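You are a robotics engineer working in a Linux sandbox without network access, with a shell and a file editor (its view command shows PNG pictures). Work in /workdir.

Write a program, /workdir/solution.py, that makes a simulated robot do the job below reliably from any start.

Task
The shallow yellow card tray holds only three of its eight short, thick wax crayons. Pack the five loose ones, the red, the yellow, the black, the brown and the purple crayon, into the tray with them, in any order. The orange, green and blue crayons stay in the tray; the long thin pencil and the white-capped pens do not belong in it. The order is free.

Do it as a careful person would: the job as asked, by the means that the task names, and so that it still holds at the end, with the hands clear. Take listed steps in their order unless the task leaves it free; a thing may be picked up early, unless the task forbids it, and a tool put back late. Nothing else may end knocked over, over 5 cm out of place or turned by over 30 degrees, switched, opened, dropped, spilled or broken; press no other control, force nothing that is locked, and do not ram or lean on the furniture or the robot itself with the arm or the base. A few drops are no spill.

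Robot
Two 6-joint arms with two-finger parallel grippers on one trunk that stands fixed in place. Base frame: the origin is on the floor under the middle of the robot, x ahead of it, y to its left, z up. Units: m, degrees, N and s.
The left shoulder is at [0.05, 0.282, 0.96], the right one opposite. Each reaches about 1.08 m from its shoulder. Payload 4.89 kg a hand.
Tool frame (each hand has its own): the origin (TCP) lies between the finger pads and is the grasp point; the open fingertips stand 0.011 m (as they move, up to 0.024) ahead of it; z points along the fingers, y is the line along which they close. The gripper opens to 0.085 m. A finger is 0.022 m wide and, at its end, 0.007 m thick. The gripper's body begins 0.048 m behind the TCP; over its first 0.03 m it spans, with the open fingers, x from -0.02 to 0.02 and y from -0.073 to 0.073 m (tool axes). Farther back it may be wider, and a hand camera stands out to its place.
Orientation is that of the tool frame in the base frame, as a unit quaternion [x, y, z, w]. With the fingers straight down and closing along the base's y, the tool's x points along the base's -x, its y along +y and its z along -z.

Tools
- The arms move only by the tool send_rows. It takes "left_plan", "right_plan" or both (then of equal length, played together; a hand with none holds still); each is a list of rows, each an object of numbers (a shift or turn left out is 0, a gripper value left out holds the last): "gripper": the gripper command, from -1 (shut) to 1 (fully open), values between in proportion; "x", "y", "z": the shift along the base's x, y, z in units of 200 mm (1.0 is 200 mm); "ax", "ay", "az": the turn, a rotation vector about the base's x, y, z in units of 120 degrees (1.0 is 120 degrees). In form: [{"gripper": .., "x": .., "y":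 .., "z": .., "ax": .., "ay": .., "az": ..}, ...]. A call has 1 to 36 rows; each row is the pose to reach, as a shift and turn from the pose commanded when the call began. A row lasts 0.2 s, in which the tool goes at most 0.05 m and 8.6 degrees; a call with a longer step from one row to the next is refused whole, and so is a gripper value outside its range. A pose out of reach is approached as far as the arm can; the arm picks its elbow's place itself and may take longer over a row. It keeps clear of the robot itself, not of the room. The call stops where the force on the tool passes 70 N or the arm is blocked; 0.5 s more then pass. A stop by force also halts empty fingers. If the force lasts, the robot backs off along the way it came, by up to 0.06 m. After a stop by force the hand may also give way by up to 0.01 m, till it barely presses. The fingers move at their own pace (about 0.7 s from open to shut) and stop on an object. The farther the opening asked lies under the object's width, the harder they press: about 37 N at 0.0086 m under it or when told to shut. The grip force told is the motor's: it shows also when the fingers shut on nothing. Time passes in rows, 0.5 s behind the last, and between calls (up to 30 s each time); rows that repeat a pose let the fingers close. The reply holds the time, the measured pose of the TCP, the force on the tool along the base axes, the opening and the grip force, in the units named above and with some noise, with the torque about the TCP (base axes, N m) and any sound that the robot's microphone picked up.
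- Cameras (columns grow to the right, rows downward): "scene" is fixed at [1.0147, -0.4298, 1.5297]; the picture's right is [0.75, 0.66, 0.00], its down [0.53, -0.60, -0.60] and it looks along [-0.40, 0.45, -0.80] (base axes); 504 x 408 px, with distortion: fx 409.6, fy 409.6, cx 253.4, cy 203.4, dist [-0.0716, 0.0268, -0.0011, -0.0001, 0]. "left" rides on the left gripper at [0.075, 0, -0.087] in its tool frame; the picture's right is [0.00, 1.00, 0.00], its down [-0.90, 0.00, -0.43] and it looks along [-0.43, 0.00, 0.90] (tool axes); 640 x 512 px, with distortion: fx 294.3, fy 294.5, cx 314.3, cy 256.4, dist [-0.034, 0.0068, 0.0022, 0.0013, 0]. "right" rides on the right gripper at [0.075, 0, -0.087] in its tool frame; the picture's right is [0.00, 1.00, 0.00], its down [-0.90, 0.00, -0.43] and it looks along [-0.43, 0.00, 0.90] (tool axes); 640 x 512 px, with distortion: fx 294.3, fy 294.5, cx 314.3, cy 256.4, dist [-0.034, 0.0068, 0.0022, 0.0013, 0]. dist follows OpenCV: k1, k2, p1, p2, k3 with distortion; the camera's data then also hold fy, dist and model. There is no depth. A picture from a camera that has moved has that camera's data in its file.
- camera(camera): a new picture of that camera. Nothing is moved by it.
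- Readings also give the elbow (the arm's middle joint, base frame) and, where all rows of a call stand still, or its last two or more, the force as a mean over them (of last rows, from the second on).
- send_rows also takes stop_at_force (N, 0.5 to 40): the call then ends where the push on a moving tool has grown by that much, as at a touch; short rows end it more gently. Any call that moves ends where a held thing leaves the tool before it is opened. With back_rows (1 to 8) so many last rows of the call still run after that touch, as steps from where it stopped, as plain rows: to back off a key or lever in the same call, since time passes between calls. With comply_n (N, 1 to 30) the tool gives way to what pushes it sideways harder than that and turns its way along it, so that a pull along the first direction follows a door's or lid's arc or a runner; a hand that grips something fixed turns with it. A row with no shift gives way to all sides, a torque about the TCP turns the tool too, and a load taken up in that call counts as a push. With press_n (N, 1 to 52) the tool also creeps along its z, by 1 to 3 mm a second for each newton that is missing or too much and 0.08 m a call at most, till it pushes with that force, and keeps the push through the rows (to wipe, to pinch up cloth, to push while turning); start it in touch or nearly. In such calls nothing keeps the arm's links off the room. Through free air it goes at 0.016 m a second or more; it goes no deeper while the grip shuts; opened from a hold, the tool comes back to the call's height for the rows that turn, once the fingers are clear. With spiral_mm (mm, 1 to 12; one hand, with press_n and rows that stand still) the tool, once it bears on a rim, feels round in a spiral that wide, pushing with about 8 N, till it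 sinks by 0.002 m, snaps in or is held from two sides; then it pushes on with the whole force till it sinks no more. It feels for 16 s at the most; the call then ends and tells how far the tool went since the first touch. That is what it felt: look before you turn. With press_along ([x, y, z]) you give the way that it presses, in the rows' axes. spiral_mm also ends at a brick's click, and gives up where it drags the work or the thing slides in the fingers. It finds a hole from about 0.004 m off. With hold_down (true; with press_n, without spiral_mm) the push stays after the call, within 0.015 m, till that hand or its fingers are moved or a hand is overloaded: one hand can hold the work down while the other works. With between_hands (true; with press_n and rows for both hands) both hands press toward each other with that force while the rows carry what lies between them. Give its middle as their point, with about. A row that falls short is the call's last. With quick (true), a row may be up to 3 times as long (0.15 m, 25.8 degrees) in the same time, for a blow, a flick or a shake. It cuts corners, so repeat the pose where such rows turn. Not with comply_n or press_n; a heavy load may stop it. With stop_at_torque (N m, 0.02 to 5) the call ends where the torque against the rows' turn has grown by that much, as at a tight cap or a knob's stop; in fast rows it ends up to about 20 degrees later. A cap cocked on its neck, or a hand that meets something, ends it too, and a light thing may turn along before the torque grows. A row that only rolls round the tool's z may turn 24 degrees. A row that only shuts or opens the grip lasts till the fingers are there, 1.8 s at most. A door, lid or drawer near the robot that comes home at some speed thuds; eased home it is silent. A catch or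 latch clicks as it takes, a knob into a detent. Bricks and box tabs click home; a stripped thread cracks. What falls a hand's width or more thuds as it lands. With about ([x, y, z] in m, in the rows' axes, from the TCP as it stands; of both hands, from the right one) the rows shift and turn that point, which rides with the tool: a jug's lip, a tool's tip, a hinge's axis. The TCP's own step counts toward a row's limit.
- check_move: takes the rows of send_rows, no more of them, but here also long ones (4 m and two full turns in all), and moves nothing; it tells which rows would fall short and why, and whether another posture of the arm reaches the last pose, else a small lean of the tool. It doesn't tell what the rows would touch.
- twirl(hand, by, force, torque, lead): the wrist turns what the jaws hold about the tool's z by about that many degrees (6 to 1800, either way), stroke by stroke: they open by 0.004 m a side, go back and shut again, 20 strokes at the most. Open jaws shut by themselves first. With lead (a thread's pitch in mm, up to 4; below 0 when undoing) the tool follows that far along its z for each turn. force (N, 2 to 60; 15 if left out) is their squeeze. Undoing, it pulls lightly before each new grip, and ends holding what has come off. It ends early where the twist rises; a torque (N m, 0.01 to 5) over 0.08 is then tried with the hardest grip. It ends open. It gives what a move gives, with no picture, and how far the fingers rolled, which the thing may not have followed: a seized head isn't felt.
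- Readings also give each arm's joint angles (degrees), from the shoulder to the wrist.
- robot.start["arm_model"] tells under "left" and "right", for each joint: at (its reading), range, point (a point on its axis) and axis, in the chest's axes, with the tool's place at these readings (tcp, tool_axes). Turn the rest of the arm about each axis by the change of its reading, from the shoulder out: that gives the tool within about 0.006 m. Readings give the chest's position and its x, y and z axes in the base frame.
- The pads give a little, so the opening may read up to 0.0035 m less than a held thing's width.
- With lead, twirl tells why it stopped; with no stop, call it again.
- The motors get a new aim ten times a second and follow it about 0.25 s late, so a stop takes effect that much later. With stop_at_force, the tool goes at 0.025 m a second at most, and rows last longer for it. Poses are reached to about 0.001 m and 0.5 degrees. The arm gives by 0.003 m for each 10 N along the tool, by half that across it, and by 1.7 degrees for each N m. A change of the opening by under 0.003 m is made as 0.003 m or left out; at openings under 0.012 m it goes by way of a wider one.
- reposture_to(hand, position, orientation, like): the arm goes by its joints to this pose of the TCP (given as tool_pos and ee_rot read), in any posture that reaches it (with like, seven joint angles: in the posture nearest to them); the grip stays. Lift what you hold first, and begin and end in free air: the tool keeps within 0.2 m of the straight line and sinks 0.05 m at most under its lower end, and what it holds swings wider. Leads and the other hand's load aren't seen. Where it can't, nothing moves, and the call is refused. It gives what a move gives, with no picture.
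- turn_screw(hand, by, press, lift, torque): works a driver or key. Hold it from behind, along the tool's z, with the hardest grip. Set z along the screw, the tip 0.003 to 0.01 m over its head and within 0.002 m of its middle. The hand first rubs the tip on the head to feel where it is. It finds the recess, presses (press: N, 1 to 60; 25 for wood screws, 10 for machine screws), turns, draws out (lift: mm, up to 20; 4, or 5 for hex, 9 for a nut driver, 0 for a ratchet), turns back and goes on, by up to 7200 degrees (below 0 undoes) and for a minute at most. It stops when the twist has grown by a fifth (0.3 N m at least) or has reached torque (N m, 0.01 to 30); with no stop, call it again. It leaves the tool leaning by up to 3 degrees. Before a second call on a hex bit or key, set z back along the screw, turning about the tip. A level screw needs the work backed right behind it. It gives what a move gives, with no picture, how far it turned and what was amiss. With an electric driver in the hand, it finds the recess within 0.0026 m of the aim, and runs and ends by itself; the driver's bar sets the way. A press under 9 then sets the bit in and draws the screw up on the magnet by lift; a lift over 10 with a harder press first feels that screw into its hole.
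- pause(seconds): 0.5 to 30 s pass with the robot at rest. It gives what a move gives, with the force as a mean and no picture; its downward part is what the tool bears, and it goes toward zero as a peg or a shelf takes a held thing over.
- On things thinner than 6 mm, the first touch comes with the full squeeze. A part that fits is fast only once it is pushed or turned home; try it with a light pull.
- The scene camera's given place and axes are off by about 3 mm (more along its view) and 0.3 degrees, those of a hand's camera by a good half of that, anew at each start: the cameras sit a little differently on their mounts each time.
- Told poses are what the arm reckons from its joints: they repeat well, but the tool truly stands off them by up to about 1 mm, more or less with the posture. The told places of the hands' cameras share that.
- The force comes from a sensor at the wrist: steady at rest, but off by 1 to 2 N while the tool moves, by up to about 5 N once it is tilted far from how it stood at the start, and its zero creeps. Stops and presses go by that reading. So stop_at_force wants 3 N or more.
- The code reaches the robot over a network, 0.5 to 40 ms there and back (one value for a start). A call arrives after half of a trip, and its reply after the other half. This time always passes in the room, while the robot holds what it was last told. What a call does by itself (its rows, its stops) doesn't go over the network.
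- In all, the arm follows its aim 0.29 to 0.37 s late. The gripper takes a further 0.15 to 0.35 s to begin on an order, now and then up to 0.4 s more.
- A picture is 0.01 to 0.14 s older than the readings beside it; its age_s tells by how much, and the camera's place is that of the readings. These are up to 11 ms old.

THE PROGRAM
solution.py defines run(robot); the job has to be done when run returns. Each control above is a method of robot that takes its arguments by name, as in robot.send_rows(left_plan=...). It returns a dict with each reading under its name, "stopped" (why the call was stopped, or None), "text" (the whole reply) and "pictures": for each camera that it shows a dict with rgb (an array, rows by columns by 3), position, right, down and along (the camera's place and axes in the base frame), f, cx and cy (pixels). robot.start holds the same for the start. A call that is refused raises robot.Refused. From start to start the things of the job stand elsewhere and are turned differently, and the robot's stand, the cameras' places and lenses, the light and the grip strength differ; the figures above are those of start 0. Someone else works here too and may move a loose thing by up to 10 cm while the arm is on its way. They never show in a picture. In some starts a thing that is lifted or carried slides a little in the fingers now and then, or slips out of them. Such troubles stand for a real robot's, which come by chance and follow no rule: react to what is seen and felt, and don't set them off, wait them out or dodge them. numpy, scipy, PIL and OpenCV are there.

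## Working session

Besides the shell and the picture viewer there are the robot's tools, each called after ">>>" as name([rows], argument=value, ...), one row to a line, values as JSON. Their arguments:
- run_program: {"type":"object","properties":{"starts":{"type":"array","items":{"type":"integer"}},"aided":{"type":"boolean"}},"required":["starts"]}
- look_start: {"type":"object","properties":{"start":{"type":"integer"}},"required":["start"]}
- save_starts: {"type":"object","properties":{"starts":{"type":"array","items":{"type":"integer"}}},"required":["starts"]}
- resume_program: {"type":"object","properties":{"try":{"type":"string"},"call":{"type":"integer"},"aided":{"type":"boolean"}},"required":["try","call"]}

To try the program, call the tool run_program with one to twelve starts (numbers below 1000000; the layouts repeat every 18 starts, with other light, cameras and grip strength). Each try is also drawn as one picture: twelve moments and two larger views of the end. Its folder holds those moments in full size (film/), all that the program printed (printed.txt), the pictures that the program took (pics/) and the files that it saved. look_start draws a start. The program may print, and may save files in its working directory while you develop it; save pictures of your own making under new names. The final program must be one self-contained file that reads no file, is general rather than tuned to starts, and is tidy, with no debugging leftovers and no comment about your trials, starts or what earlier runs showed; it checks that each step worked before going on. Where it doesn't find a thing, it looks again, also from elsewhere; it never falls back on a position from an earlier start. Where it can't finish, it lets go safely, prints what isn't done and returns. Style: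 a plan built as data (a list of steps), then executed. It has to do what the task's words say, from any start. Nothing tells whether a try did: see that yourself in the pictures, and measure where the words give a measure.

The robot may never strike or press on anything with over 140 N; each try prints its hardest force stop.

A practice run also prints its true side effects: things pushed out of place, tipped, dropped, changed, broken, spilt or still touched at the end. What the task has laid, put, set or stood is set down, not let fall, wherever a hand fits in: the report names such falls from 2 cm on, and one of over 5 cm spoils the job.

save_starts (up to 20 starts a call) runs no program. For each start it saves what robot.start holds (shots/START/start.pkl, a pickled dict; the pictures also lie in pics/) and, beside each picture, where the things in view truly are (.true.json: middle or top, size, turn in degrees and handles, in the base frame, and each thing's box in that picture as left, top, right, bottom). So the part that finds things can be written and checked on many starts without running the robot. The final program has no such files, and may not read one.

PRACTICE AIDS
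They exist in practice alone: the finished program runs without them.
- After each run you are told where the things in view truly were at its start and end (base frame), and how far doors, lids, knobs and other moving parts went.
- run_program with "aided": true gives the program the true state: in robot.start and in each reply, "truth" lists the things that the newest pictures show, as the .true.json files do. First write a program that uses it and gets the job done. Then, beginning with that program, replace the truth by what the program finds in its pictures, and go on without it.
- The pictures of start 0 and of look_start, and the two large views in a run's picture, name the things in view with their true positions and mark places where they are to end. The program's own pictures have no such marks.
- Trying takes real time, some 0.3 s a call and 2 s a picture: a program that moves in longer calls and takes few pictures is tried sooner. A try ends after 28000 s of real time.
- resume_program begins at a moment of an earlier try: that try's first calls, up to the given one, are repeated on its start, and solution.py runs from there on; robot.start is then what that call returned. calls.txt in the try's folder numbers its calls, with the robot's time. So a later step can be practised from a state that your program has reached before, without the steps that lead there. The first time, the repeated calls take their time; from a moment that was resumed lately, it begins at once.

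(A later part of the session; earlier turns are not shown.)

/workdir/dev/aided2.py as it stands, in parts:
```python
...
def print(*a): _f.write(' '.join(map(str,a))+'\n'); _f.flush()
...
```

>>> run_program(starts=[1,2,4,10,11,12,13,15,16,24,27,35], aided=true)

```text
start 1: the program ran to its end; ended at 186 s after 131 calls; force stops 0; side effects: none; picture: runs/005_start1/film.png
truly, at the start (base frame, m): wax crayon middle [0.8, 0.25, 0.765], turned -90.0 degrees; crayon tray inside top [0.851, 0.028, 0.762], turned 108.0 degrees; wax crayon middle [0.8, 0.18, 0.765], turned -90.0 degrees; wax crayon middle [0.8, -0.08, 0.765], turned -90.0 degrees; wax crayon middle [0.8, -0.15, 0.765], turned -90.0 degrees; wax crayon middle [0.8, -0.22, 0.765], turned -90.0 degrees; small paper disc middle [0.965, -0.397, 0.76], its own corners [[0.945, -0.396, 0.76], [0.963, -0.417, 0.76], [0.985, -0.399, 0.76], [0.967, -0.377, 0.76]], 100% lying open; medium paper disc middle [0.97, -0.325, 0.76], its own corners [[0.943, -0.313, 0.76], [0.957, -0.353, 0.76], [0.997, -0.338, 0.76], [0.983, -0.298, 0.76]], 100% lying open; right table drawer middle [0.856, -0.26, 0.665], slid to 0.0 (shut 0.0, open 0.3); large paper disc middle [0.975, -0.235, 0.76], its own corners [[0.947, -0.207, 0.76], [0.947, -0.263, 0.76], [1.003, -0.263, 0.76], [1.004, -0.207, 0.76]], 100% lying open; ribbon middle [0.995, -0.473, 0.761], its own corners [[0.937, -0.46, 0.76], [0.939, -0.481, 0.76], [1.052, -0.484, 0.76], [1.05, -0.463, 0.76]], 100% lying open; ribbon middle [1.0, -0.525, 0.761], its own corners [[0.944, -0.509, 0.76], [0.945, -0.53, 0.76], [1.056, -0.541, 0.76], [1.056, -0.519, 0.76]], 100% lying open; crayon tray middle [0.851, 0.028, 0.769], turned 108.0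 degrees; wax crayon middle [0.869, -0.027, 0.767], turned 108.0 degrees
truly, at the end (base frame, m): wax crayon middle [0.854, 0.016, 0.767], turned 108.0 degrees; crayon tray inside top [0.851, 0.028, 0.762], turned 108.0 degrees; wax crayon middle [0.85, 0.029, 0.767], turned -72.0 degrees; wax crayon middle [0.84, 0.06, 0.767], turned -72.0 degrees; wax crayon middle [0.848, 0.039, 0.767], turned 108.0 degrees; wax crayon middle [0.858, 0.007, 0.767], turned 108.0 degrees; crayon tray middle [0.851, 0.028, 0.769], turned 108.0 degrees; wax crayon middle [0.862, -0.005, 0.767], turned 108.0 degrees; wax crayon middle [0.865, -0.016, 0.767], turned -72.0 degrees; wax crayon middle [0.869, -0.027, 0.767], turned 108.0 degrees; compass head middle [0.981, 0.149, 0.765], turned to 11.8 degrees (shut 0.0, open 48.0); short pencil middle [1.025, 0.112, 0.765], turned -15.0 degrees; drawing compass middle [1.013, 0.125, 0.765], turned -90.0 degrees; compass clamp nut middle [1.039, 0.1, 0.765], turned to 0.0 degrees (shut 0.0, open 180.0); compass needle leg middle [1.02, 0.146, 0.764], turned to 23.6 degrees (shut 6.0, open 90.0); steel ruler middle [1.061, -0.016, 0.76], turned -90.0 degrees
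truly, parts that move: right table drawer slides from 0 (shut) to 300 (open) mm: 0 at the start, 0 to 0 on the way, 0 at the end; compass head turns from 0 (shut) to 48 (open) degrees: 11.8 at the start, 11.8 to 11.8 on the way, 11.8 at the end; compass needle leg turns from 6 (shut) to 90 (open) degrees: 23.6 at the start, 23.6 to 23.6 on the way, 23.6 at the end; left table drawer slides from 0 (shut) to 300 (open) mm: 0 at the start, 0 to 0 on the way, 0 at the end; compass clamp nut turns from 0 (shut) to 180 (open) degrees: 0 at the start, 0 to 0 on the way, 0 at the end

start 2: the program ran to its end; ended at 206 s after 129 calls; force stops 0; side effects: none; picture: runs/005_start2/film.png
truly, at the start (base frame, m): wax crayon middle [0.8, 0.25, 0.765], turned -90.0 degrees; crayon tray inside top [0.857, 0.048, 0.762], turned -115.0 degrees; wax crayon middle [0.8, 0.18, 0.765], turned -90.0 degrees; wax crayon middle [0.8, -0.08, 0.765], turned -90.0 degrees; wax crayon middle [0.8, -0.15, 0.765], turned -90.0 degrees; wax crayon middle [0.8, -0.22, 0.765], turned -90.0 degrees; wax crayon middle [0.877, 0.089, 0.767], turned 65.0 degrees; wax crayon middle [0.881, 0.101, 0.767], turned -115.0 degrees; left table drawer middle [0.856, 0.36, 0.665], slid to 0.0 (shut 0.0, open 0.3); wax crayon middle [0.871, 0.079, 0.767], turned -115.0 degrees
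truly, at the end (base frame, m): wax crayon middle [0.867, 0.068, 0.767], turned -115.0 degrees; crayon tray inside top [0.857, 0.048, 0.762], turned -115.0 degrees; wax crayon middle [0.862, 0.06, 0.767], turned 65.0 degrees; wax crayon middle [0.858, 0.05, 0.767], turned -115.0 degrees; wax crayon middle [0.844, 0.02, 0.767], turned -115.0 degrees; wax crayon middle [0.853, 0.041, 0.767], turned 65.0 degrees; crayon tray middle [0.857, 0.048, 0.769], turned -115.0 degrees; wax crayon middle [0.871, 0.079, 0.767], turned -115.0 degrees; wax crayon middle [0.877, 0.089, 0.767], turned 65.0 degrees; wax crayon middle [0.881, 0.1, 0.767], turned -115.0 degrees; compass head middle [0.981, 0.149, 0.765], turned to 11.8 degrees (shut 0.0, open 48.0); short pencil middle [1.025, 0.112, 0.765], turned -15.0 degrees; drawing compass middle [1.013, 0.125, 0.765], turned -90.0 degrees; compass clamp nut middle [1.039, 0.1, 0.765], turned to 0.0 degrees (shut 0.0, open 180.0); compass needle leg middle [1.02, 0.146, 0.764], turned to 23.6 degrees (shut 6.0, open 90.0); steel ruler middle [1.061, -0.016, 0.76], turned -90.0 degrees
truly, parts that move: left table drawer slides from 0 (shut) to 300 (open) mm: 0 at the start, 0 to 0 on the way, 0 at the end; compass head turns from 0 (shut) to 48 (open) degrees: 11.8 at the start, 11.8 to 11.8 on the way, 11.8 at the end; compass needle leg turns from 6 (shut) to 90 (open) degrees: 23.6 at the start, 23.6 to 23.6 on the way, 23.6 at the end; compass clamp nut turns from 0 (shut) to 180 (open) degrees: 0 at the start, 0 to 0 on the way, 0 at the end

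start 4: the program ran to its end; ended at 183 s after 129 calls; force stops 0; side effects: none; picture: runs/005_start4/film.png
truly, at the start (base frame, m): wax crayon middle [0.85, 0.3, 0.765], turned -90.0 degrees; crayon tray inside top [0.851, 0.124, 0.762], turned 24.0 degrees; wax crayon middle [0.85, 0.23, 0.765], turned -90.0 degrees; wax crayon middle [0.85, -0.03, 0.765], turned -90.0 degrees; wax crayon middle [0.85, -0.1, 0.765], turned -90.0 degrees; wax crayon middle [0.85, -0.17, 0.765], turned -90.0 degrees; wax crayon middle [0.798, 0.1, 0.767], turned 24.0 degrees; wax crayon middle [0.82, 0.11, 0.767], turned 24.0 degrees; wax crayon middle [0.809, 0.105, 0.767], turned -156.0 degrees; crayon tray middle [0.851, 0.124, 0.769], turned 24.0 degrees
truly, at the end (base frame, m): wax crayon middle [0.839, 0.118, 0.767], turned -156.0 degrees; crayon tray inside top [0.851, 0.124, 0.762], turned 24.0 degrees; wax crayon middle [0.85, 0.124, 0.767], turned 24.0 degrees; wax crayon middle [0.862, 0.128, 0.767], turned 24.0 degrees; wax crayon middle [0.881, 0.138, 0.767], turned -156.0 degrees; wax crayon middle [0.827, 0.112, 0.767], turned -156.0 degrees; crayon tray middle [0.851, 0.124, 0.769], turned 24.0 degrees; wax crayon middle [0.817, 0.108, 0.767], turned 24.0 degrees; wax crayon middle [0.808, 0.105, 0.767], turned -156.0 degrees; wax crayon middle [0.798, 0.1, 0.767], turned 24.0 degrees; compass head middle [1.031, 0.199, 0.765], turned to 11.8 degrees (shut 0.0, open 48.0); short pencil middle [1.075, 0.162, 0.765], turned -15.0 degrees; drawing compass middle [1.063, 0.175, 0.765], turned -90.0 degrees; compass needle leg middle [1.07, 0.196, 0.764], turned to 23.6 degrees (shut 6.0, open 90.0); compass clamp nut middle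 [1.089, 0.15, 0.765], turned to 0.0 degrees (shut 0.0, open 180.0); steel ruler middle [1.111, 0.034, 0.76], turned -90.0 degrees
truly, parts that move: compass head turns from 0 (shut) to 48 (open) degrees: 11.8 at the start, 11.8 to 11.8 on the way, 11.8 at the end; left table drawer slides from 0 (shut) to 300 (open) mm: 0 at the start, 0 to 0 on the way, 0 at the end; compass needle leg turns from 6 (shut) to 90 (open) degrees: 23.6 at the start, 23.6 to 23.6 on the way, 23.6 at the end; compass clamp nut turns from 0 (shut) to 180 (open) degrees: 0 at the start, 0 to 0 on the way, 0 at the end; silver safety pin point turns from 0 (shut) to 28 (open) degrees: 0 at the start, 0 to 0 on the way, 0 at the end

start 10: the program ran to its end; ended at 189 s after 129 calls; force stops 0; side effects: none; picture: runs/005_start10/film.png
truly, at the start (base frame, m): wax crayon middle [0.8, 0.25, 0.765], turned -90.0 degrees; crayon tray inside top [0.877, 0.053, 0.762], turned 75.0 degrees; wax crayon middle [0.8, 0.18, 0.765], turned -90.0 degrees; wax crayon middle [0.8, -0.08, 0.765], turned -90.0 degrees; wax crayon middle [0.8, -0.15, 0.765], turned -90.0 degrees; wax crayon middle [0.8, -0.22, 0.765], turned -90.0 degrees; crayon tray middle [0.877, 0.053, 0.769], turned 75.0 degrees; wax crayon middle [0.869, 0.02, 0.767], turned 75.0 degrees; wax crayon middle [0.863, -0.003, 0.767], turned 75.0 degrees; wax crayon middle [0.865, 0.008, 0.767], turned -105.0 degrees
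truly, at the end (base frame, m): wax crayon middle [0.879, 0.058, 0.767], turned -105.0 degrees; crayon tray inside top [0.877, 0.052, 0.762], turned 75.0 degrees; wax crayon middle [0.875, 0.048, 0.767], turned -105.0 degrees; wax crayon middle [0.885, 0.082, 0.767], turned -105.0 degrees; wax crayon middle [0.874, 0.037, 0.767], turned 75.0 degrees; wax crayon middle [0.87, 0.027, 0.767], turned 75.0 degrees; crayon tray middle [0.877, 0.052, 0.769], turned 75.0 degrees; wax crayon middle [0.868, 0.017, 0.767], turned 75.0 degrees; wax crayon middle [0.865, 0.007, 0.767], turned -105.0 degrees; wax crayon middle [0.863, -0.004, 0.767], turned 75.0 degrees; compass head middle [0.981, 0.149, 0.765], turned to 11.8 degrees (shut 0.0, open 48.0); short pencil middle [1.025, 0.112, 0.765], turned -15.0 degrees; drawing compass middle [1.013, 0.125, 0.765], turned -90.0 degrees; compass clamp nut middle [1.039, 0.1, 0.765], turned to 0.0 degrees (shut 0.0, open 180.0); compass needle leg middle [1.02, 0.146, 0.764], turned to 23.6 degrees (shut 6.0, open 90.0); steel ruler middle [1.061, -0.016, 0.76], turned -90.0 degrees
truly, parts that move: compass head turns from 0 (shut) to 48 (open) degrees: 11.8 at the start, 11.8 to 11.8 on the way, 11.8 at the end; compass needle leg turns from 6 (shut) to 90 (open) degrees: 23.6 at the start, 23.6 to 23.6 on the way, 23.6 at the end; compass clamp nut turns from 0 (shut) to 180 (open) degrees: 0 at the start, 0 to 0 on the way, 0 at the end

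start 11: the program ran to its end; ended at 179 s after 129 calls; force stops 0; side effects: none; picture: runs/005_start11/film.png
truly, at the start (base frame, m): wax crayon middle [0.75, 0.25, 0.765], turned -90.0 degrees; crayon tray inside top [0.777, 0.039, 0.762], turned -35.0 degrees; wax crayon middle [0.75, 0.18, 0.765], turned -90.0 degrees; wax crayon middle [0.75, -0.08, 0.765], turned -90.0 degrees; wax crayon middle [0.75, -0.15, 0.765], turned -90.0 degrees; wax crayon middle [0.75, -0.22, 0.765], turned -90.0 degrees; wax crayon middle [0.729, 0.072, 0.767], turned -35.0 degrees; wax crayon middle [0.74, 0.066, 0.767], turned 145.0 degrees; wax crayon middle [0.749, 0.058, 0.767], turned -35.0 degrees; crayon tray middle [0.777, 0.039, 0.769], turned -35.0 degrees
truly, at the end (base frame, m): wax crayon middle [0.759, 0.053, 0.767], turned -35.0 degrees; crayon tray inside top [0.777, 0.039, 0.762], turned -35.0 degrees; wax crayon middle [0.768, 0.046, 0.767], turned -35.0 degrees; wax crayon middle [0.777, 0.038, 0.767], turned -35.0 degrees; wax crayon middle [0.787, 0.032, 0.767], turned -35.0 degrees; wax crayon middle [0.807, 0.018, 0.767], turned -35.0 degrees; crayon tray middle [0.777, 0.039, 0.769], turned -35.0 degrees; wax crayon middle [0.749, 0.058, 0.767], turned -35.0 degrees; wax crayon middle [0.74, 0.066, 0.767], turned 145.0 degrees; wax crayon middle [0.73, 0.072, 0.767], turned -35.0 degrees; compass head middle [0.931, 0.149, 0.765], turned to 11.8 degrees (shut 0.0, open 48.0); short pencil middle [0.975, 0.112, 0.765], turned -15.0 degrees; drawing compass middle [0.963, 0.125, 0.765], turned -90.0 degrees; compass clamp nut middle [0.989, 0.1, 0.765], turned to 0.0 degrees (shut 0.0, open 180.0); compass needle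 leg middle [0.97, 0.146, 0.764], turned to 23.6 degrees (shut 6.0, open 90.0); steel ruler middle [1.011, -0.016, 0.76], turned -90.0 degrees
truly, parts that move: compass head turns from 0 (shut) to 48 (open) degrees: 11.8 at the start, 11.8 to 11.8 on the way, 11.8 at the end; compass needle leg turns from 6 (shut) to 90 (open) degrees: 23.6 at the start, 23.6 to 23.6 on the way, 23.6 at the end; compass clamp nut turns from 0 (shut) to 180 (open) degrees: 0 at the start, 0 to 0 on the way, 0 at the end; left table drawer slides from 0 (shut) to 300 (open) mm: 0 at the start, 0 to 0 on the way, 0 at the end; silver safety pin point turns from 0 (shut) to 28 (open) degrees: 0 at the start, 0 to 0 on the way, 0 at the end

start 12: the program ran to its end; ended at 181 s after 129 calls; force stops 0; side effects: none; picture: runs/005_start12/film.png
truly, at the start (base frame, m): wax crayon middle [0.8, 0.25, 0.765], turned -90.0 degrees; crayon tray inside top [0.774, 0.028, 0.762], turned -69.0 degrees; wax crayon middle [0.8, 0.18, 0.765], turned -90.0 degrees; wax crayon middle [0.8, -0.08, 0.765], turned -90.0 degrees; wax crayon middle [0.8, -0.15, 0.765], turned -90.0 degrees; wax crayon middle [0.8, -0.22, 0.765], turned -90.0 degrees; wax crayon middle [0.753, 0.082, 0.767], turned -69.0 degrees; wax crayon middle [0.758, 0.071, 0.767], turned 111.0 degrees; wax crayon middle [0.761, 0.059, 0.767], turned -69.0 degrees; crayon tray middle [0.774, 0.028, 0.769], turned -69.0 degrees
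truly, at the end (base frame, m): wax crayon middle [0.766, 0.05, 0.767], turned 111.0 degrees; crayon tray inside top [0.774, 0.029, 0.762], turned -69.0 degrees; wax crayon middle [0.769, 0.04, 0.767], turned 111.0 degrees; wax crayon middle [0.773, 0.03, 0.767], turned -69.0 degrees; wax crayon middle [0.777, 0.021, 0.767], turned -69.0 degrees; wax crayon middle [0.785, 0.0, 0.767], turned -69.0 degrees; crayon tray middle [0.774, 0.029, 0.769], turned -69.0 degrees; wax crayon middle [0.762, 0.06, 0.767], turned -69.0 degrees; wax crayon middle [0.758, 0.071, 0.767], turned 111.0 degrees; wax crayon middle [0.753, 0.082, 0.767], turned -69.0 degrees; compass head middle [0.981, 0.149, 0.765], turned to 11.8 degrees (shut 0.0, open 48.0); short pencil middle [1.025, 0.112, 0.765], turned -15.0 degrees; drawing compass middle [1.013, 0.125, 0.765], turned -90.0 degrees; compass needle leg middle [1.02, 0.146, 0.764], turned to 23.6 degrees (shut 6.0, open 90.0); steel ruler middle [1.061, -0.016, 0.76], turned -90.0 degrees; large paper disc middle [0.975, -0.235, 0.76], its own corners [[0.947, -0.207, 0.76], [0.947, -0.263, 0.76], [1.003, -0.263, 0.76], [1.004, -0.207, 0.76]], 100% lying open
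truly, parts that move: compass head turns from 0 (shut) to 48 (open) degrees: 11.8 at the start, 11.8 to 11.8 on the way, 11.8 at the end; compass needle leg turns from 6 (shut) to 90 (open) degrees: 23.6 at the start, 23.6 to 23.6 on the way, 23.6 at the end; left table drawer slides from 0 (shut) to 300 (open) mm: 0 at the start, 0 to 0 on the way, 0 at the end; compass clamp nut turns from 0 (shut) to 180 (open) degrees: 0 at the start, 0 to 0 on the way, 0 at the end; right table drawer slides from 0 (shut) to 300 (open) mm: 0 at the start, 0 to 0 on the way, 0 at the end; silver safety pin point turns from 0 (shut) to 28 (open) degrees: 0 at the start, 0 to 0 on the way, 0 at the end

start 13: the program ran to its end; ended at 182 s after 129 calls; force stops 0; side effects: none; picture: runs/005_start13/film.png
truly, at the start (base frame, m): wax crayon middle [0.8, 0.3, 0.765], turned -90.0 degrees; crayon tray inside top [0.775, 0.109, 0.762], turned -30.0 degrees; wax crayon middle [0.8, 0.23, 0.765], turned -90.0 degrees; wax crayon middle [0.8, -0.03, 0.765], turned -90.0 degrees; wax crayon middle [0.8, -0.1, 0.765], turned -90.0 degrees; wax crayon middle [0.8, -0.17, 0.765], turned -90.0 degrees; wax crayon middle [0.725, 0.138, 0.767], turned -30.0 degrees; wax crayon middle [0.735, 0.132, 0.767], turned 150.0 degrees; wax crayon middle [0.745, 0.126, 0.767], turned -30.0 degrees; crayon tray middle [0.775, 0.109, 0.769], turned -30.0 degrees; compass head middle [0.981, 0.199, 0.765], turned to 11.8 degrees (shut 0.0, open 48.0); left table drawer middle [0.856, 0.41, 0.665], slid to 0.0 (shut 0.0, open 0.3)
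truly, at the end (base frame, m): wax crayon middle [0.78, 0.105, 0.767], turned -30.0 degrees; crayon tray inside top [0.775, 0.109, 0.762], turned -30.0 degrees; wax crayon middle [0.802, 0.094, 0.767], turned -30.0 degrees; wax crayon middle [0.763, 0.117, 0.767], turned 150.0 degrees; wax crayon middle [0.754, 0.122, 0.767], turned -30.0 degrees; wax crayon middle [0.771, 0.111, 0.767], turned 150.0 degrees; crayon tray middle [0.775, 0.109, 0.769], turned -30.0 degrees; wax crayon middle [0.745, 0.126, 0.767], turned -30.0 degrees; wax crayon middle [0.735, 0.132, 0.767], turned 150.0 degrees; wax crayon middle [0.725, 0.138, 0.767], turned -30.0 degrees; compass head middle [0.981, 0.199, 0.765], turned to 11.8 degrees (shut 0.0, open 48.0); short pencil middle [1.025, 0.162, 0.765], turned -15.0 degrees; steel ruler middle [1.061, 0.034, 0.76], turned -90.0 degrees; large paper disc middle [0.975, -0.185, 0.76], its own corners [[0.947, -0.157, 0.76], [0.947, -0.213, 0.76], [1.003, -0.213, 0.76], [1.004, -0.157, 0.76]], 100% lying open; right table drawer middle [0.856, -0.21, 0.665], slid to 0.0 (shut 0.0, open 0.3); drawing sheet middle [1.038, 0.418, 0.76], its own corners [[0.937, 0.569, 0.76], [0.929, 0.272, 0.76], [1.139, 0.267, 0.76], [1.147, 0.563, 0.76]], 100% lying open
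truly, parts that move: compass head turns from 0 (shut) to 48 (open) degrees: 11.8 at the start, 11.8 to 11.8 on the way, 11.8 at the end; left table drawer slides from 0 (shut) to 300 (open) mm: 0 at the start, 0 to 0 on the way, 0 at the end; compass needle leg turns from 6 (shut) to 90 (open) degrees: 23.6 at the start, 23.6 to 23.6 on the way, 23.6 at the end; compass clamp nut turns from 0 (shut) to 180 (open) degrees: 0 at the start, 0 to 0 on the way, 0 at the end; right table drawer slides from 0 (shut) to 300 (open) mm: 0 at the start, 0 to 0 on the way, 0 at the end; silver safety pin point turns from 0 (shut) to 28 (open) degrees: 0 at the start, 0 to 0 on the way, 0 at the end

start 15: the program ran to its end; ended at 173 s after 129 calls; force stops 0; side effects: none; picture: runs/005_start15/film.png
truly, at the start (base frame, m): wax crayon middle [0.8, 0.2, 0.765], turned -90.0 degrees; crayon tray inside top [0.753, -0.016, 0.762], turned -106.0 degrees; wax crayon middle [0.8, 0.13, 0.765], turned -90.0 degrees; wax crayon middle [0.8, -0.13, 0.765], turned -90.0 degrees; wax crayon middle [0.8, -0.2, 0.765], turned -90.0 degrees; wax crayon middle [0.8, -0.27, 0.765], turned -90.0 degrees; wax crayon middle [0.766, 0.028, 0.767], turned 74.0 degrees; wax crayon middle [0.768, 0.04, 0.767], turned -106.0 degrees; wax crayon middle [0.762, 0.017, 0.767], turned -106.0 degrees; crayon tray middle [0.753, -0.016, 0.769], turned -106.0 degrees
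truly, at the end (base frame, m): wax crayon middle [0.759, 0.006, 0.767], turned -106.0 degrees; crayon tray inside top [0.753, -0.016, 0.762], turned -105.0 degrees; wax crayon middle [0.756, -0.006, 0.767], turned 75.0 degrees; wax crayon middle [0.752, -0.018, 0.767], turned -105.0 degrees; wax crayon middle [0.751, -0.027, 0.767], turned -105.0 degrees; wax crayon middle [0.744, -0.049, 0.767], turned -105.0 degrees; crayon tray middle [0.753, -0.016, 0.769], turned -105.0 degrees; wax crayon middle [0.762, 0.017, 0.767], turned -106.0 degrees; wax crayon middle [0.766, 0.028, 0.767], turned 75.0 degrees; wax crayon middle [0.769, 0.04, 0.767], turned -105.0 degrees; compass head middle [0.981, 0.099, 0.765], turned to 11.8 degrees (shut 0.0, open 48.0); short pencil middle [1.025, 0.062, 0.765], turned -15.0 degrees; drawing compass middle [1.013, 0.075, 0.765], turned -90.0 degrees; compass needle leg middle [1.02, 0.096, 0.764], turned to 23.6 degrees (shut 6.0, open 90.0); compass clamp nut middle [1.039, 0.05, 0.765], turned to 0.0 degrees (shut 0.0, open 180.0); steel ruler middle [1.061, -0.066, 0.76], turned -90.0 degrees
truly, parts that move: compass head turns from 0 (shut) to 48 (open) degrees: 11.8 at the start, 11.8 to 11.8 on the way, 11.8 at the end; compass needle leg turns from 6 (shut) to 90 (open) degrees: 23.6 at the start, 23.6 to 23.6 on the way, 23.6 at the end; left table drawer slides from 0 (shut) to 300 (open) mm: 0 at the start, 0 to 0 on the way, 0 at the end; right table drawer slides from 0 (shut) to 300 (open) mm: 0 at the start, 0 to 0 on the way, 0 at the end; compass clamp nut turns from 0 (shut) to 180 (open) degrees: 0 at the start, 0 to 0 on the way, 0 at the end

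start 16: the program ran to its end; ended at 181 s after 129 calls; force stops 0; side effects: none; picture: runs/005_start16/film.png
truly, at the start (base frame, m): wax crayon middle [0.85, 0.25, 0.765], turned -90.0 degrees; crayon tray inside top [0.776, 0.045, 0.762], turned -108.0 degrees; wax crayon middle [0.85, 0.18, 0.765], turned -90.0 degrees; wax crayon middle [0.85, -0.08, 0.765], turned -90.0 degrees; wax crayon middle [0.85, -0.15, 0.765], turned -90.0 degrees; wax crayon middle [0.85, -0.22, 0.765], turned -90.0 degrees; wax crayon middle [0.794, 0.1, 0.767], turned -108.0 degrees; wax crayon middle [0.791, 0.088, 0.767], turned 72.0 degrees; wax crayon middle [0.787, 0.077, 0.767], turned -108.0 degrees; crayon tray middle [0.776, 0.045, 0.769], turned -108.0 degrees
truly, at the end (base frame, m): wax crayon middle [0.784, 0.068, 0.767], turned -108.0 degrees; crayon tray inside top [0.776, 0.045, 0.762], turned -108.0 degrees; wax crayon middle [0.779, 0.058, 0.767], turned -108.0 degrees; wax crayon middle [0.776, 0.046, 0.767], turned -108.0 degrees; wax crayon middle [0.773, 0.035, 0.767], turned -108.0 degrees; wax crayon middle [0.766, 0.013, 0.767], turned -108.0 degrees; crayon tray middle [0.776, 0.045, 0.769], turned -108.0 degrees; wax crayon middle [0.787, 0.078, 0.767], turned -108.0 degrees; wax crayon middle [0.791, 0.088, 0.767], turned 72.0 degrees; wax crayon middle [0.794, 0.1, 0.767], turned -108.0 degrees; compass head middle [1.031, 0.149, 0.765], turned to 11.8 degrees (shut 0.0, open 48.0); short pencil middle [1.075, 0.112, 0.765], turned -15.0 degrees; drawing compass middle [1.063, 0.125, 0.765], turned -90.0 degrees; compass needle leg middle [1.07, 0.146, 0.764], turned to 23.6 degrees (shut 6.0, open 90.0); compass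 clamp nut middle [1.089, 0.1, 0.765], turned to 0.0 degrees (shut 0.0, open 180.0); steel ruler middle [1.111, -0.016, 0.76], turned -90.0 degrees
truly, parts that move: compass head turns from 0 (shut) to 48 (open) degrees: 11.8 at the start, 11.8 to 11.8 on the way, 11.8 at the end; left table drawer slides from 0 (shut) to 300 (open) mm: 0 at the start, 0 to 0 on the way, 0 at the end; compass needle leg turns from 6 (shut) to 90 (open) degrees: 23.6 at the start, 23.6 to 23.6 on the way, 23.6 at the end; compass clamp nut turns from 0 (shut) to 180 (open) degrees: 0 at the start, 0 to 0 on the way, 0 at the end; right table drawer slides from 0 (shut) to 300 (open) mm: 0 at the start, 0 to 0 on the way, 0 at the end; silver safety pin point turns from 0 (shut) to 28 (open) degrees: 0 at the start, 0 to 0 on the way, 0 at the end

start 24: the program ran to its end; ended at 189 s after 129 calls; force stops 0; side effects: none; picture: runs/005_start24/film.png
truly, at the start (base frame, m): wax crayon middle [0.85, 0.25, 0.765], turned -90.0 degrees; crayon tray inside top [0.916, 0.056, 0.762], turned 76.0 degrees; wax crayon middle [0.85, 0.18, 0.765], turned -90.0 degrees; wax crayon middle [0.85, -0.08, 0.765], turned -90.0 degrees; wax crayon middle [0.85, -0.15, 0.765], turned -90.0 degrees; wax crayon middle [0.85, -0.22, 0.765], turned -90.0 degrees
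truly, at the end (base frame, m): wax crayon middle [0.924, 0.087, 0.767], turned -104.0 degrees; crayon tray inside top [0.916, 0.055, 0.762], turned 76.0 degrees; wax crayon middle [0.919, 0.065, 0.767], turned 76.0 degrees; wax crayon middle [0.914, 0.045, 0.767], turned 76.0 degrees; wax crayon middle [0.916, 0.055, 0.767], turned 76.0 degrees; wax crayon middle [0.911, 0.033, 0.767], turned -101.0 degrees; crayon tray middle [0.916, 0.055, 0.769], turned 76.0 degrees; wax crayon middle [0.908, 0.022, 0.767], turned 77.0 degrees; wax crayon middle [0.905, 0.011, 0.767], turned -104.0 degrees; wax crayon middle [0.902, -0.001, 0.767], turned 76.0 degrees; compass head middle [1.031, 0.149, 0.765], turned to 11.8 degrees (shut 0.0, open 48.0); short pencil middle [1.075, 0.112, 0.765], turned -15.0 degrees; drawing compass middle [1.063, 0.125, 0.765], turned -90.0 degrees; compass needle leg middle [1.07, 0.146, 0.764], turned to 23.6 degrees (shut 6.0, open 90.0); compass clamp nut middle [1.089, 0.1, 0.765], turned to 0.0 degrees (shut 0.0, open 180.0); steel ruler middle [1.111, -0.016, 0.76], turned -90.0 degrees
truly, parts that move: compass head turns from 0 (shut) to 48 (open) degrees: 11.8 at the start, 11.8 to 11.8 on the way, 11.8 at the end; compass needle leg turns from 6 (shut) to 90 (open) degrees: 23.6 at the start, 23.6 to 23.6 on the way, 23.6 at the end; left table drawer slides from 0 (shut) to 300 (open) mm: 0 at the start, 0 to 0 on the way, 0 at the end; compass clamp nut turns from 0 (shut) to 180 (open) degrees: 0 at the start, 0 to 0 on the way, 0 at the end

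start 27: the program ran to its end; ended at 182 s after 129 calls; force stops 0; side effects: none; picture: runs/005_start27/film.png
truly, at the start (base frame, m): wax crayon middle [0.85, 0.2, 0.765], turned -90.0 degrees; crayon tray inside top [0.866, -0.023, 0.762], turned -159.0 degrees; wax crayon middle [0.85, 0.13, 0.765], turned -90.0 degrees; wax crayon middle [0.85, -0.13, 0.765], turned -90.0 degrees; wax crayon middle [0.85, -0.2, 0.765], turned -90.0 degrees; wax crayon middle [0.85, -0.27, 0.765], turned -90.0 degrees
truly, at the end (base frame, m): wax crayon middle [0.829, -0.037, 0.767], turned -159.0 degrees; crayon tray inside top [0.866, -0.023, 0.762], turned -158.0 degrees; wax crayon middle [0.854, -0.028, 0.767], turned 21.0 degrees; wax crayon middle [0.865, -0.022, 0.767], turned 21.0 degrees; wax crayon middle [0.876, -0.019, 0.767], turned -159.0 degrees; wax crayon middle [0.89, -0.014, 0.767], turned 21.0 degrees; crayon tray middle [0.866, -0.023, 0.769], turned -158.0 degrees; wax crayon middle [0.899, -0.01, 0.767], turned -159.0 degrees; wax crayon middle [0.909, -0.007, 0.767], turned 21.0 degrees; wax crayon middle [0.92, -0.002, 0.767], turned -158.0 degrees; compass head middle [1.031, 0.099, 0.765], turned to 11.8 degrees (shut 0.0, open 48.0); short pencil middle [1.075, 0.062, 0.765], turned -15.0 degrees; steel ruler middle [1.111, -0.066, 0.76], turned -90.0 degrees; large paper disc middle [1.025, -0.285, 0.76], its own corners [[0.997, -0.257, 0.76], [0.997, -0.313, 0.76], [1.053, -0.313, 0.76], [1.054, -0.257, 0.76]], 100% lying open; right table drawer middle [0.906, -0.31, 0.665], slid to 0.0 (shut 0.0, open 0.3); left table drawer middle [0.906, 0.31, 0.665], slid to 0.0 (shut 0.0, open 0.3)
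truly, parts that move: compass head turns from 0 (shut) to 48 (open) degrees: 11.8 at the start, 11.8 to 11.8 on the way, 11.8 at the end; compass needle leg turns from 6 (shut) to 90 (open) degrees: 23.6 at the start, 23.6 to 23.6 on the way, 23.6 at the end; left table drawer slides from 0 (shut) to 300 (open) mm: 0 at the start, 0 to 0 on the way, 0 at the end; compass clamp nut turns from 0 (shut) to 180 (open) degrees: 0 at the start, 0 to 0 on the way, 0 at the end; right table drawer slides from 0 (shut) to 300 (open) mm: 0 at the start, 0 to 0 on the way, 0 at the end; silver safety pin point turns from 0 (shut) to 28 (open) degrees: 0 at the start, 0 to 0 on the way, 0 at the end

start 35: the program ran to its end; ended at 191 s after 129 calls; force stops 0; side effects: none; picture: runs/005_start35/film.png
truly, at the start (base frame, m): wax crayon middle [0.85, 0.25, 0.765], turned -90.0 degrees; crayon tray inside top [0.912, 0.016, 0.762], turned 74.0 degrees; wax crayon middle [0.85, 0.18, 0.765], turned -90.0 degrees; wax crayon middle [0.85, -0.08, 0.765], turned -90.0 degrees; wax crayon middle [0.85, -0.15, 0.765], turned -90.0 degrees; wax crayon middle [0.85, -0.22, 0.765], turned -90.0 degrees; wax crayon middle [0.897, -0.04, 0.767], turned 74.0 degrees; wax crayon middle [0.899, -0.028, 0.767], turned -106.0 degrees; wax crayon middle [0.903, -0.017, 0.767], turned 74.0 degrees
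truly, at the end (base frame, m): wax crayon middle [0.913, 0.019, 0.767], turned 74.0 degrees; crayon tray inside top [0.912, 0.016, 0.762], turned 74.0 degrees; wax crayon middle [0.916, 0.032, 0.767], turned 74.0 degrees; wax crayon middle [0.922, 0.054, 0.767], turned -106.0 degrees; wax crayon middle [0.907, -0.004, 0.767], turned -104.0 degrees; wax crayon middle [0.91, 0.008, 0.767], turned -104.0 degrees; crayon tray middle [0.912, 0.016, 0.769], turned 74.0 degrees; wax crayon middle [0.903, -0.017, 0.767], turned 74.0 degrees; wax crayon middle [0.9, -0.029, 0.767], turned -106.0 degrees; wax crayon middle [0.897, -0.04, 0.767], turned 74.0 degrees; compass head middle [1.031, 0.149, 0.765], turned to 11.8 degrees (shut 0.0, open 48.0); short pencil middle [1.075, 0.112, 0.765], turned -15.0 degrees; drawing compass middle [1.063, 0.125, 0.765], turned -90.0 degrees; compass needle leg middle [1.07, 0.146, 0.764], turned to 23.6 degrees (shut 6.0, open 90.0); compass clamp nut middle [1.089, 0.1, 0.765], turned to 0.0 degrees (shut 0.0, open 180.0); steel ruler middle [1.111, -0.016, 0.76], turned -90.0 degrees
truly, parts that move: compass head turns from 0 (shut) to 48 (open) degrees: 11.8 at the start, 11.8 to 11.8 on the way, 11.8 at the end; compass needle leg turns from 6 (shut) to 90 (open) degrees: 23.6 at the start, 23.6 to 23.6 on the way, 23.6 at the end; left table drawer slides from 0 (shut) to 300 (open) mm: 0 at the start, 0 to 0 on the way, 0 at the end; compass clamp nut turns from 0 (shut) to 180 (open) degrees: 0 at the start, 0 to 0 on the way, 0 at the end; right table drawer slides from 0 (shut) to 300 (open) mm: 0 at the start, 0 to 0 on the way, 0 at the end
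```

```bash
cd /workdir; cp solution.py dev/aided3.py; for d in runs/005*; do echo == $d; grep -E "PUSH|LOST|MOVED|SLID over" $d/trace.txt | sed -E "s/\.0\b//g; s/np.float64//g; s/'name': 'wax crayon', //; s/'size': \[[^]]*\], //" | cut -c1-150 | grep -v "TRAY MOVED pushed"; done
```

```text
== runs/005_start1
   PUSH lean [2. 0.] shovel 0 floor -0.4 F 0.1 hand -6.3 [(-33.8, 0), (-23.1, 0)] tray [0. 0.]
   PUSH lean [0. 0.] shovel 0 floor 0.3 F -0.2 hand 4.8 [(-22.1, 0), (-12.3, 0)] tray [0. 0.]
   PUSH lean [0. 0.] shovel 0 floor 0.3 F 0.6 hand 16 [(-12.3, 0), (0.3, 0)] tray [0. 0.]
   PUSH lean [ 2. -2.] shovel -2 floor -0.5 F -0.2 hand 28.9 [(1.3, 0), (10.4, 0)] tray [0. 0.]
== runs/005_start10
SLID over [-0.  -0.5 19.7] {'centre': [0.874, 0.042, 0.795], 'yaw': -105, 'tilt': 89, 'foot_top_z': [0.788, 0.802]}
   PUSH lean [-14.   0.] shovel 0 floor -0.3 F -1 hand -6.4 [(-35.2, 0), (-23.8, 0)] tray [0. 0.]
SLID over [-1.5 -0.3 18.9] {'centre': [0.877, 0.052, 0.795], 'yaw': -105, 'tilt': 90, 'foot_top_z': [0.79, 0.8]}
   PUSH lean [0. 0.] shovel 0 floor -0.4 F 0.1 hand 3.2 [(-26, 1), (-14.3, 0)] tray [0. 0.]
   PUSH lean [0. 0.] shovel 0 floor -0.4 F 0.1 hand 13 [(-14.3, 0), (-3.4, 0)] tray [0. 0.]
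   PUSH lean [0. 0.] shovel 0 floor -0.4 F 0.2 hand 24.9 [(-3.4, 0), (8.2, 0)] tray [0. 0.]
== runs/005_start11
   PUSH lean [0. 0.] shovel 0 floor 0.8 F 0.3 hand -6.8 [(-33.8, 0), (-23.6, 0)] tray [0. 0.]
   PUSH lean [0. 0.] shovel 0 floor 0.7 F 0.2 hand 4.8 [(-22.8, 0), (-11.4, 0)] tray [0. 0.]
   PUSH lean [0. 0.] shovel 0 floor 0.1 F -0.2 hand 16.3 [(-11.4, 0), (2, 0)] tray [0. 0.]
SLID over [ 1.6 -1.3 18.3] {'centre': [0.795, 0.024, 0.795], 'yaw': -35, 'tilt': 90, 'foot_top_z': [0.789, 0.801]}
   PUSH lean [0. 0.] shovel 0 floor -0.1 F -0.2 hand 27.1 [(0.6, 0), (11.6, 0)] tray [0. 0.]
SLID over [ 1.5 -1.4 20.4] {'centre': [0.806, 0.017, 0.794], 'yaw': -35, 'tilt': 90, 'foot_top_z': [0.789, 0.799]}
== runs/005_start12
   PUSH lean [0. 0.] shovel 0 floor 0.1 F 0.3 hand -6.8 [(-33.2, 0), (-22.5, 0)] tray [0. 0.]
   PUSH lean [0. 0.] shovel 0 floor -0 F 0.3 hand 5.2 [(-22.5, 0), (-12.1, 0)] tray [0. 0.]
   PUSH lean [0. 0.] shovel 0 floor 0.3 F 0.6 hand 14.2 [(-13, 0), (-2.2, 0)] tray [0. 0.]
   PUSH lean [0. 0.] shovel 0 floor 0.5 F 0.8 hand 24.1 [(-1.3, 0), (8.5, 0)] tray [0. 0.]
== runs/005_start13
   PUSH lean [0. 0.] shovel 0 floor -0.5 F 0.3 hand -6.4 [(-34.5, 0), (-23.3, 0)] tray [0. 0.]
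   PUSH lean [0. 0.] shovel 0 floor -0.6 F -0.2 hand 5.2 [(-22.5, 0), (-12.2, 0)] tray [0. 0.]
SLID over [-0.1  1.2 18.1] {'centre': [0.783, 0.105, 0.796], 'yaw': -30, 'tilt': 90, 'foot_top_z': [0.79, 0.802]}
   PUSH lean [0. 0.] shovel 0 floor -0.7 F 0 hand 15.6 [(-13, 0), (-2.2, 0)] tray [0. 0.]
   PUSH lean [0. 0.] shovel 0 floor 0.3 F 0.7 hand 24.8 [(-0.9, 0), (8.6, 0)] tray [0. 0.]
== runs/005_start15
   PUSH lean [0. 0.] shovel 0 floor 0.1 F -0.1 hand -6.2 [(-34.2, -1), (-22.8, -1)] tray [0. 0.]
   PUSH lean [0. 0.] shovel 0 floor 0.4 F 0 hand 4.4 [(-22.8, -1), (-11.4, 0)] tray [0. 0.]
   PUSH lean [0. 0.] shovel 0 floor 0.6 F 0 hand 17 [(-10.4, 0), (2.2, 0)] tray [0. 0.]
   PUSH lean [0. 0.] shovel 0 floor 0.9 F -0.2 hand 29.1 [(2.2, 0), (11.4, 0)] tray [0. 0.]
== runs/005_start16
   PUSH lean [0. 0.] shovel 0 floor 1.1 F 0.3 hand -6.4 [(-34.8, 0), (-24.3, 0)] tray [0. 0.]
   PUSH lean [0. 0.] shovel 0 floor 1.1 F 0.2 hand 2.8 [(-24.3, 0), (-13.3, 0)] tray [0. 0.]
   PUSH lean [0. 0.] shovel 0 floor 0.5 F -0.5 hand 14.2 [(-13.3, 0), (-1, 0)] tray [0. 0.]
   PUSH lean [0. 0.] shovel 0 floor 0.3 F -0.3 hand 26.3 [(-1, 0), (10.4, 0)] tray [0. 0.]
== runs/005_start2
   PUSH lean [0. 0.] shovel 0 floor 0.5 F -1.2 hand -6.6 [(-34, 0), (-23.3, 0)] tray [0. 0.]
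   PUSH lean [0. 0.] shovel 0 floor 0.6 F -0.8 hand 4.7 [(-22.4, 0), (-13, 0)] tray [0. 0.]
   PUSH lean [0. 0.] shovel 0 floor 0.6 F -0.9 hand 14.9 [(-13, 0), (-2.2, 0)] tray [0. 0.]
   PUSH lean [0. 0.] shovel 0 floor -0.2 F 0.6 hand 24.9 [(-2.2, 0), (8, 0)] tray [0. 0.]
== runs/005_start24
   PUSH lean [-20.   6.] shovel -6 floor -0.8 F -0.1 hand -5.9 [(-34, 1), (-21.6, 5)] tray [ 0. -1.]
SLID over [ 0.5  0.5 18.7] {'centre': [0.916, 0.057, 0.795], 'yaw': -104, 'tilt': 90, 'foot_top_z': [0.79, 0.8]}
   PUSH lean [-6.  0.] shovel 0 floor -0.5 F 0.1 hand 5.9 [(-22.6, 3), (-10.2, 0)] tray [0. 0.]
   PUSH lean [-6.  0.] shovel 0 floor -0.8 F -0.4 hand 17.6 [(-10.2, 0), (0, 0)] tray [0. 0.]
   PUSH lean [-6.  0.] shovel 0 floor -0.6 F 0 hand 27.9 [(0, 0), (10.4, 0)] tray [0. 0.]
== runs/005_start27
   PUSH lean [0. 2.] shovel 2 floor 0.1 F -0.1 hand -6.8 [(-34.5, 0), (-23.4, 0)] tray [0. 0.]
   PUSH lean [0. 0.] shovel 0 floor 0.1 F -0.8 hand 4.6 [(-25.6, 0), (-11.7, 0)] tray [0. 0.]
   PUSH lean [0. 0.] shovel 0 floor 0.1 F -0.7 hand 16.8 [(-10.8, 0), (-0.4, 0)] tray [0. 0.]
   PUSH lean [0. 0.] shovel 0 floor -0.2 F -0.1 hand 28 [(0.6, 0), (13, 0)] tray [0. 0.]
SLID over [-2.  -1.5 18.9] {'centre': [0.831, -0.038, 0.796], 'yaw': -159, 'tilt': 90, 'foot_top_z': [0.79, 0.802]}
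== runs/005_start35
   PUSH lean [-18.   0.] shovel 0 floor -1 F 0.4 hand -5.9 [(-34.2, 0), (-21.8, 3)] tray [0. 0.]
   PUSH lean [-16.   4.] shovel -4 floor -1.1 F 0.2 hand 7 [(-20.9, 3), (-9.5, 2)] tray [0. 0.]
   PUSH lean [-8.  0.] shovel 0 floor -0.8 F -0.3 hand 19.5 [(-8.2, 2), (4.1, 0)] tray [0. 0.]
   PUSH lean [-8.  0.] shovel 0 floor -0.8 F 0.9 hand 30.5 [(2.9, 0), (15.5, 0)] tray [0. 0.]
== runs/005_start4
SLID over [-3.9  0.4 20.9] {'centre': [0.836, 0.117, 0.795], 'yaw': -156, 'tilt': 90, 'foot_top_z': [0.79, 0.801]}
   PUSH lean [ 0. 14.] shovel -14 floor 0.5 F -0.1 hand -11.3 [(-37.6, 0), (-27.7, 0)] tray [0. 0.]
   PUSH lean [0. 0.] shovel 0 floor -0.2 F 0.5 hand 1.1 [(-26.8, 0), (-14.3, 0)] tray [0. 0.]
   PUSH lean [0. 0.] shovel 0 floor -0.1 F 0.5 hand 14.1 [(-13.4, 0), (-2.2, 0)] tray [0. 0.]
   PUSH lean [0. 0.] shovel 0 floor -0.1 F 0.3 hand 26.4 [(-0.9, 0), (10.8, 0)] tray [0. 0.]
SLID over [-1.1  0.2 18.1] {'centre': [0.883, 0.139, 0.794], 'yaw': -156, 'tilt': 87, 'foot_top_z': [0.786, 0.802]}
```

```bash
cd /workdir; python3 - <<'E'
import glob,re
for d in sorted(glob.glob('runs/00[345]*')):
    try: t=open(d+'/trace.txt').read()
    except: t=open(d+'/printed.txt').read()
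    m=re.findall(r'inhand (held|over) \[(.*?)\] g (\S+) (\d+)',t)
    out=[]
    for a,b in zip(m[::2],m[1::2]):
        x=[float(v) for v in a[1].split()];y=[float(v) for v in b[1].split()]
        out.append(f"{x[0]:.0f},{x[2]-float(a[2]):.0f},{90-int(a[3])}>{y[0]:.0f},{y[2]-float(a[2]):.0f},{90-int(b[3])}")
    print(d[5:],' | '.join(out), set(re.findall(r'stopped[^:]*: (.{25})',t)))
E
grep -E "carry|close|lift|inhand" runs/005_start4/trace.txt | head -5 | cut -c1-140; df -h . | tail -1; du -sh runs
```

```text
003_start17 -0,0,0>0,1,0 | 1,0,0>0,1,0 | -0,-0,1>-0,-0,1 | -0,-0,0>0,0,0 | -0,-2,0>0,-2,0 {'the force on the tool cha'}
003_start5 -0,0,0>0,0,0 | -0,0,0>1,-0,0 | 0,-1,0>0,-0,0 | 0,-0,0>1,0,0 | 0,0,0>1,-0,0 {'the force on the tool cha'}
003_start6 1,0,0>1,0,0 | -0,-3,0>-1,-3,0 | 1,0,0>1,-0,1 | -0,-3,0>0,-2,0 | -0,-2,0>-0,-2,0 {'the force on the tool cha'}
003_start7 1,0,0>2,1,0 | -0,-4,1>-0,-3,0 | 0,0,1>0,1,0 | 1,1,0>0,-0,1 | 1,1,1>0,0,0 {'the force on the tool cha'}
004_start14 -0,1,0>0,1,0 | -0,1,0>0,1,0 | 1,0,0>0,1,0 | 0,0,0>0,0,0 | 1,0,0>0,1,0 {'the force on the tool cha'}
004_start3 -0,0,0>1,1,0 | 1,1,0>1,2,0 | -0,1,0>1,1,0 | 0,1,0>1,1,0 | 0,1,0>2,2,0 {'the force on the tool cha'}
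004_start6 0,-0,0>1,-0,0 | -1,-2,0>-0,-3,0 | -0,1,0>0,1,0 | -0,-2,0>-1,-2,0 | -1,0,0>0,0,0 {'the force on the tool cha'}
004_start7 -0,1,0>0,0,0 | -1,-3,0>-2,-2,1 | -1,0,0>-1,1,0 | -0,0,0>0,0,0 | 0,1,0>1,0,0 {'the force on the tool cha'}
004_start8 0,1,0>0,0,0 | -0,0,0>1,1,0 | 0,-0,0>1,1,0 | -0,-0,0>0,-0,0 | -0,0,0>-0,0,0 {'the force on the tool cha'}
004_start9 -0,0,0>1,1,0 | -0,0,0>-0,0,0 | -0,0,0>0,1,0 | -0,1,0>1,1,0 | 0,1,0>0,2,0 {'the force on the tool cha'}
005_start1 1,0,0>0,-1,0 | -0,0,0>-0,-0,0 | -0,0,0>-0,0,0 | 0,-0,0>0,-0,0 | -1,1,0>-1,1,0 {'the force on the tool cha'}
005_start10 0,-2,2>-0,-3,1 | -1,-3,0>-2,-3,0 | -0,-0,0>0,-0,0 | 0,0,0>-0,-0,0 | -0,0,0>-0,-0,0 {'the force on the tool cha'}
005_start11 1,1,0>1,1,0 | 1,1,0>1,1,0 | -0,0,0>1,0,0 | -0,-1,0>2,-2,0 | 0,-0,0>2,1,0 {'the force on the tool cha'}
005_start12 0,0,0>0,0,0 | -1,1,0>0,1,0 | -0,-0,0>-0,0,0 | -1,1,0>-1,0,0 | -0,0,0>-0,1,0 {'the force on the tool cha'}
005_start13 0,-1,0>-0,-1,0 | 0,0,0>-0,-1,0 | 0,-0,0>-0,-2,0 | -0,0,0>-0,1,0 | -1,0,0>1,0,0 {'the force on the tool cha'}
005_start15 0,1,0>0,0,0 | 0,0,0>1,0,0 | -0,1,0>-1,1,0 | -0,1,0>-0,1,0 | -0,1,0>-0,0,0 {'the force on the tool cha'}
005_start16 0,2,0>0,2,0 | -0,1,0>-0,1,0 | 0,0,0>-0,1,0 | 1,0,0>1,1,0 | -0,1,0>1,1,0 {'the force on the tool cha'}
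005_start2 1,1,0>1,1,0 | -0,0,0>-0,0,0 | -0,1,0>0,1,0 | 1,0,0>0,-0,0 | 1,-0,0>1,0,0 {'the force on the tool cha'}
005_start24 1,1,0>-0,1,0 | 0,-3,0>0,-3,0 | 0,0,0>0,-0,0 | 0,1,0>1,-0,0 | 0,-0,0>-0,-0,0 {'the force on the tool cha'}
005_start27 0,-0,0>1,-0,0 | 0,-0,0>1,0,0 | 0,-0,0>0,1,0 | -0,0,0>-1,-0,0 | -1,0,0>-2,-1,0 {'the force on the tool cha'}
005_start35 -0,-1,0>0,0,0 | 1,1,0>1,1,0 | -1,-2,0>-0,-1,1 | -1,-1,1>-0,-1,1 | -1,-1,0>-0,-1,0 {'the force on the tool cha'}
005_start4 -3,1,0>-4,1,0 | 0,-0,0>-0,-0,0 | -0,1,0>0,-0,0 | 0,0,0>1,0,0 | -2,-5,3>-1,-4,3 {'the force on the tool cha'}
  close right t 17.5 err [-4.3 -2.3  0.1] [0.  0.2 0.2] F [-0.1, 0.0, 0.3] w 0.0101 25.3 elb 58.0 58.0  
  lift right t 18.8 err [-4.4 -2.4 -0. ] [0.  0.2 0.2] F [0.1, -0.2, -0.1] w 0.0101 25.5 elb 56.9 56.9  
   inhand held [-3.3  0.3 20.8] g 19.8 90 -90.0
  carry right t 21.9 err [-5.5 -2.1  0. ] [-0.   0.   0.1] F [-0.5, 0.1, -0.2] w 0.0101 24.9 elb 31.7 31.7  
   inhand over [-3.9  0.4 20.9] g 19.8 90 -156.0
/dev/vda        252G  2.5G   79G   3% /
1.1G	runs
```

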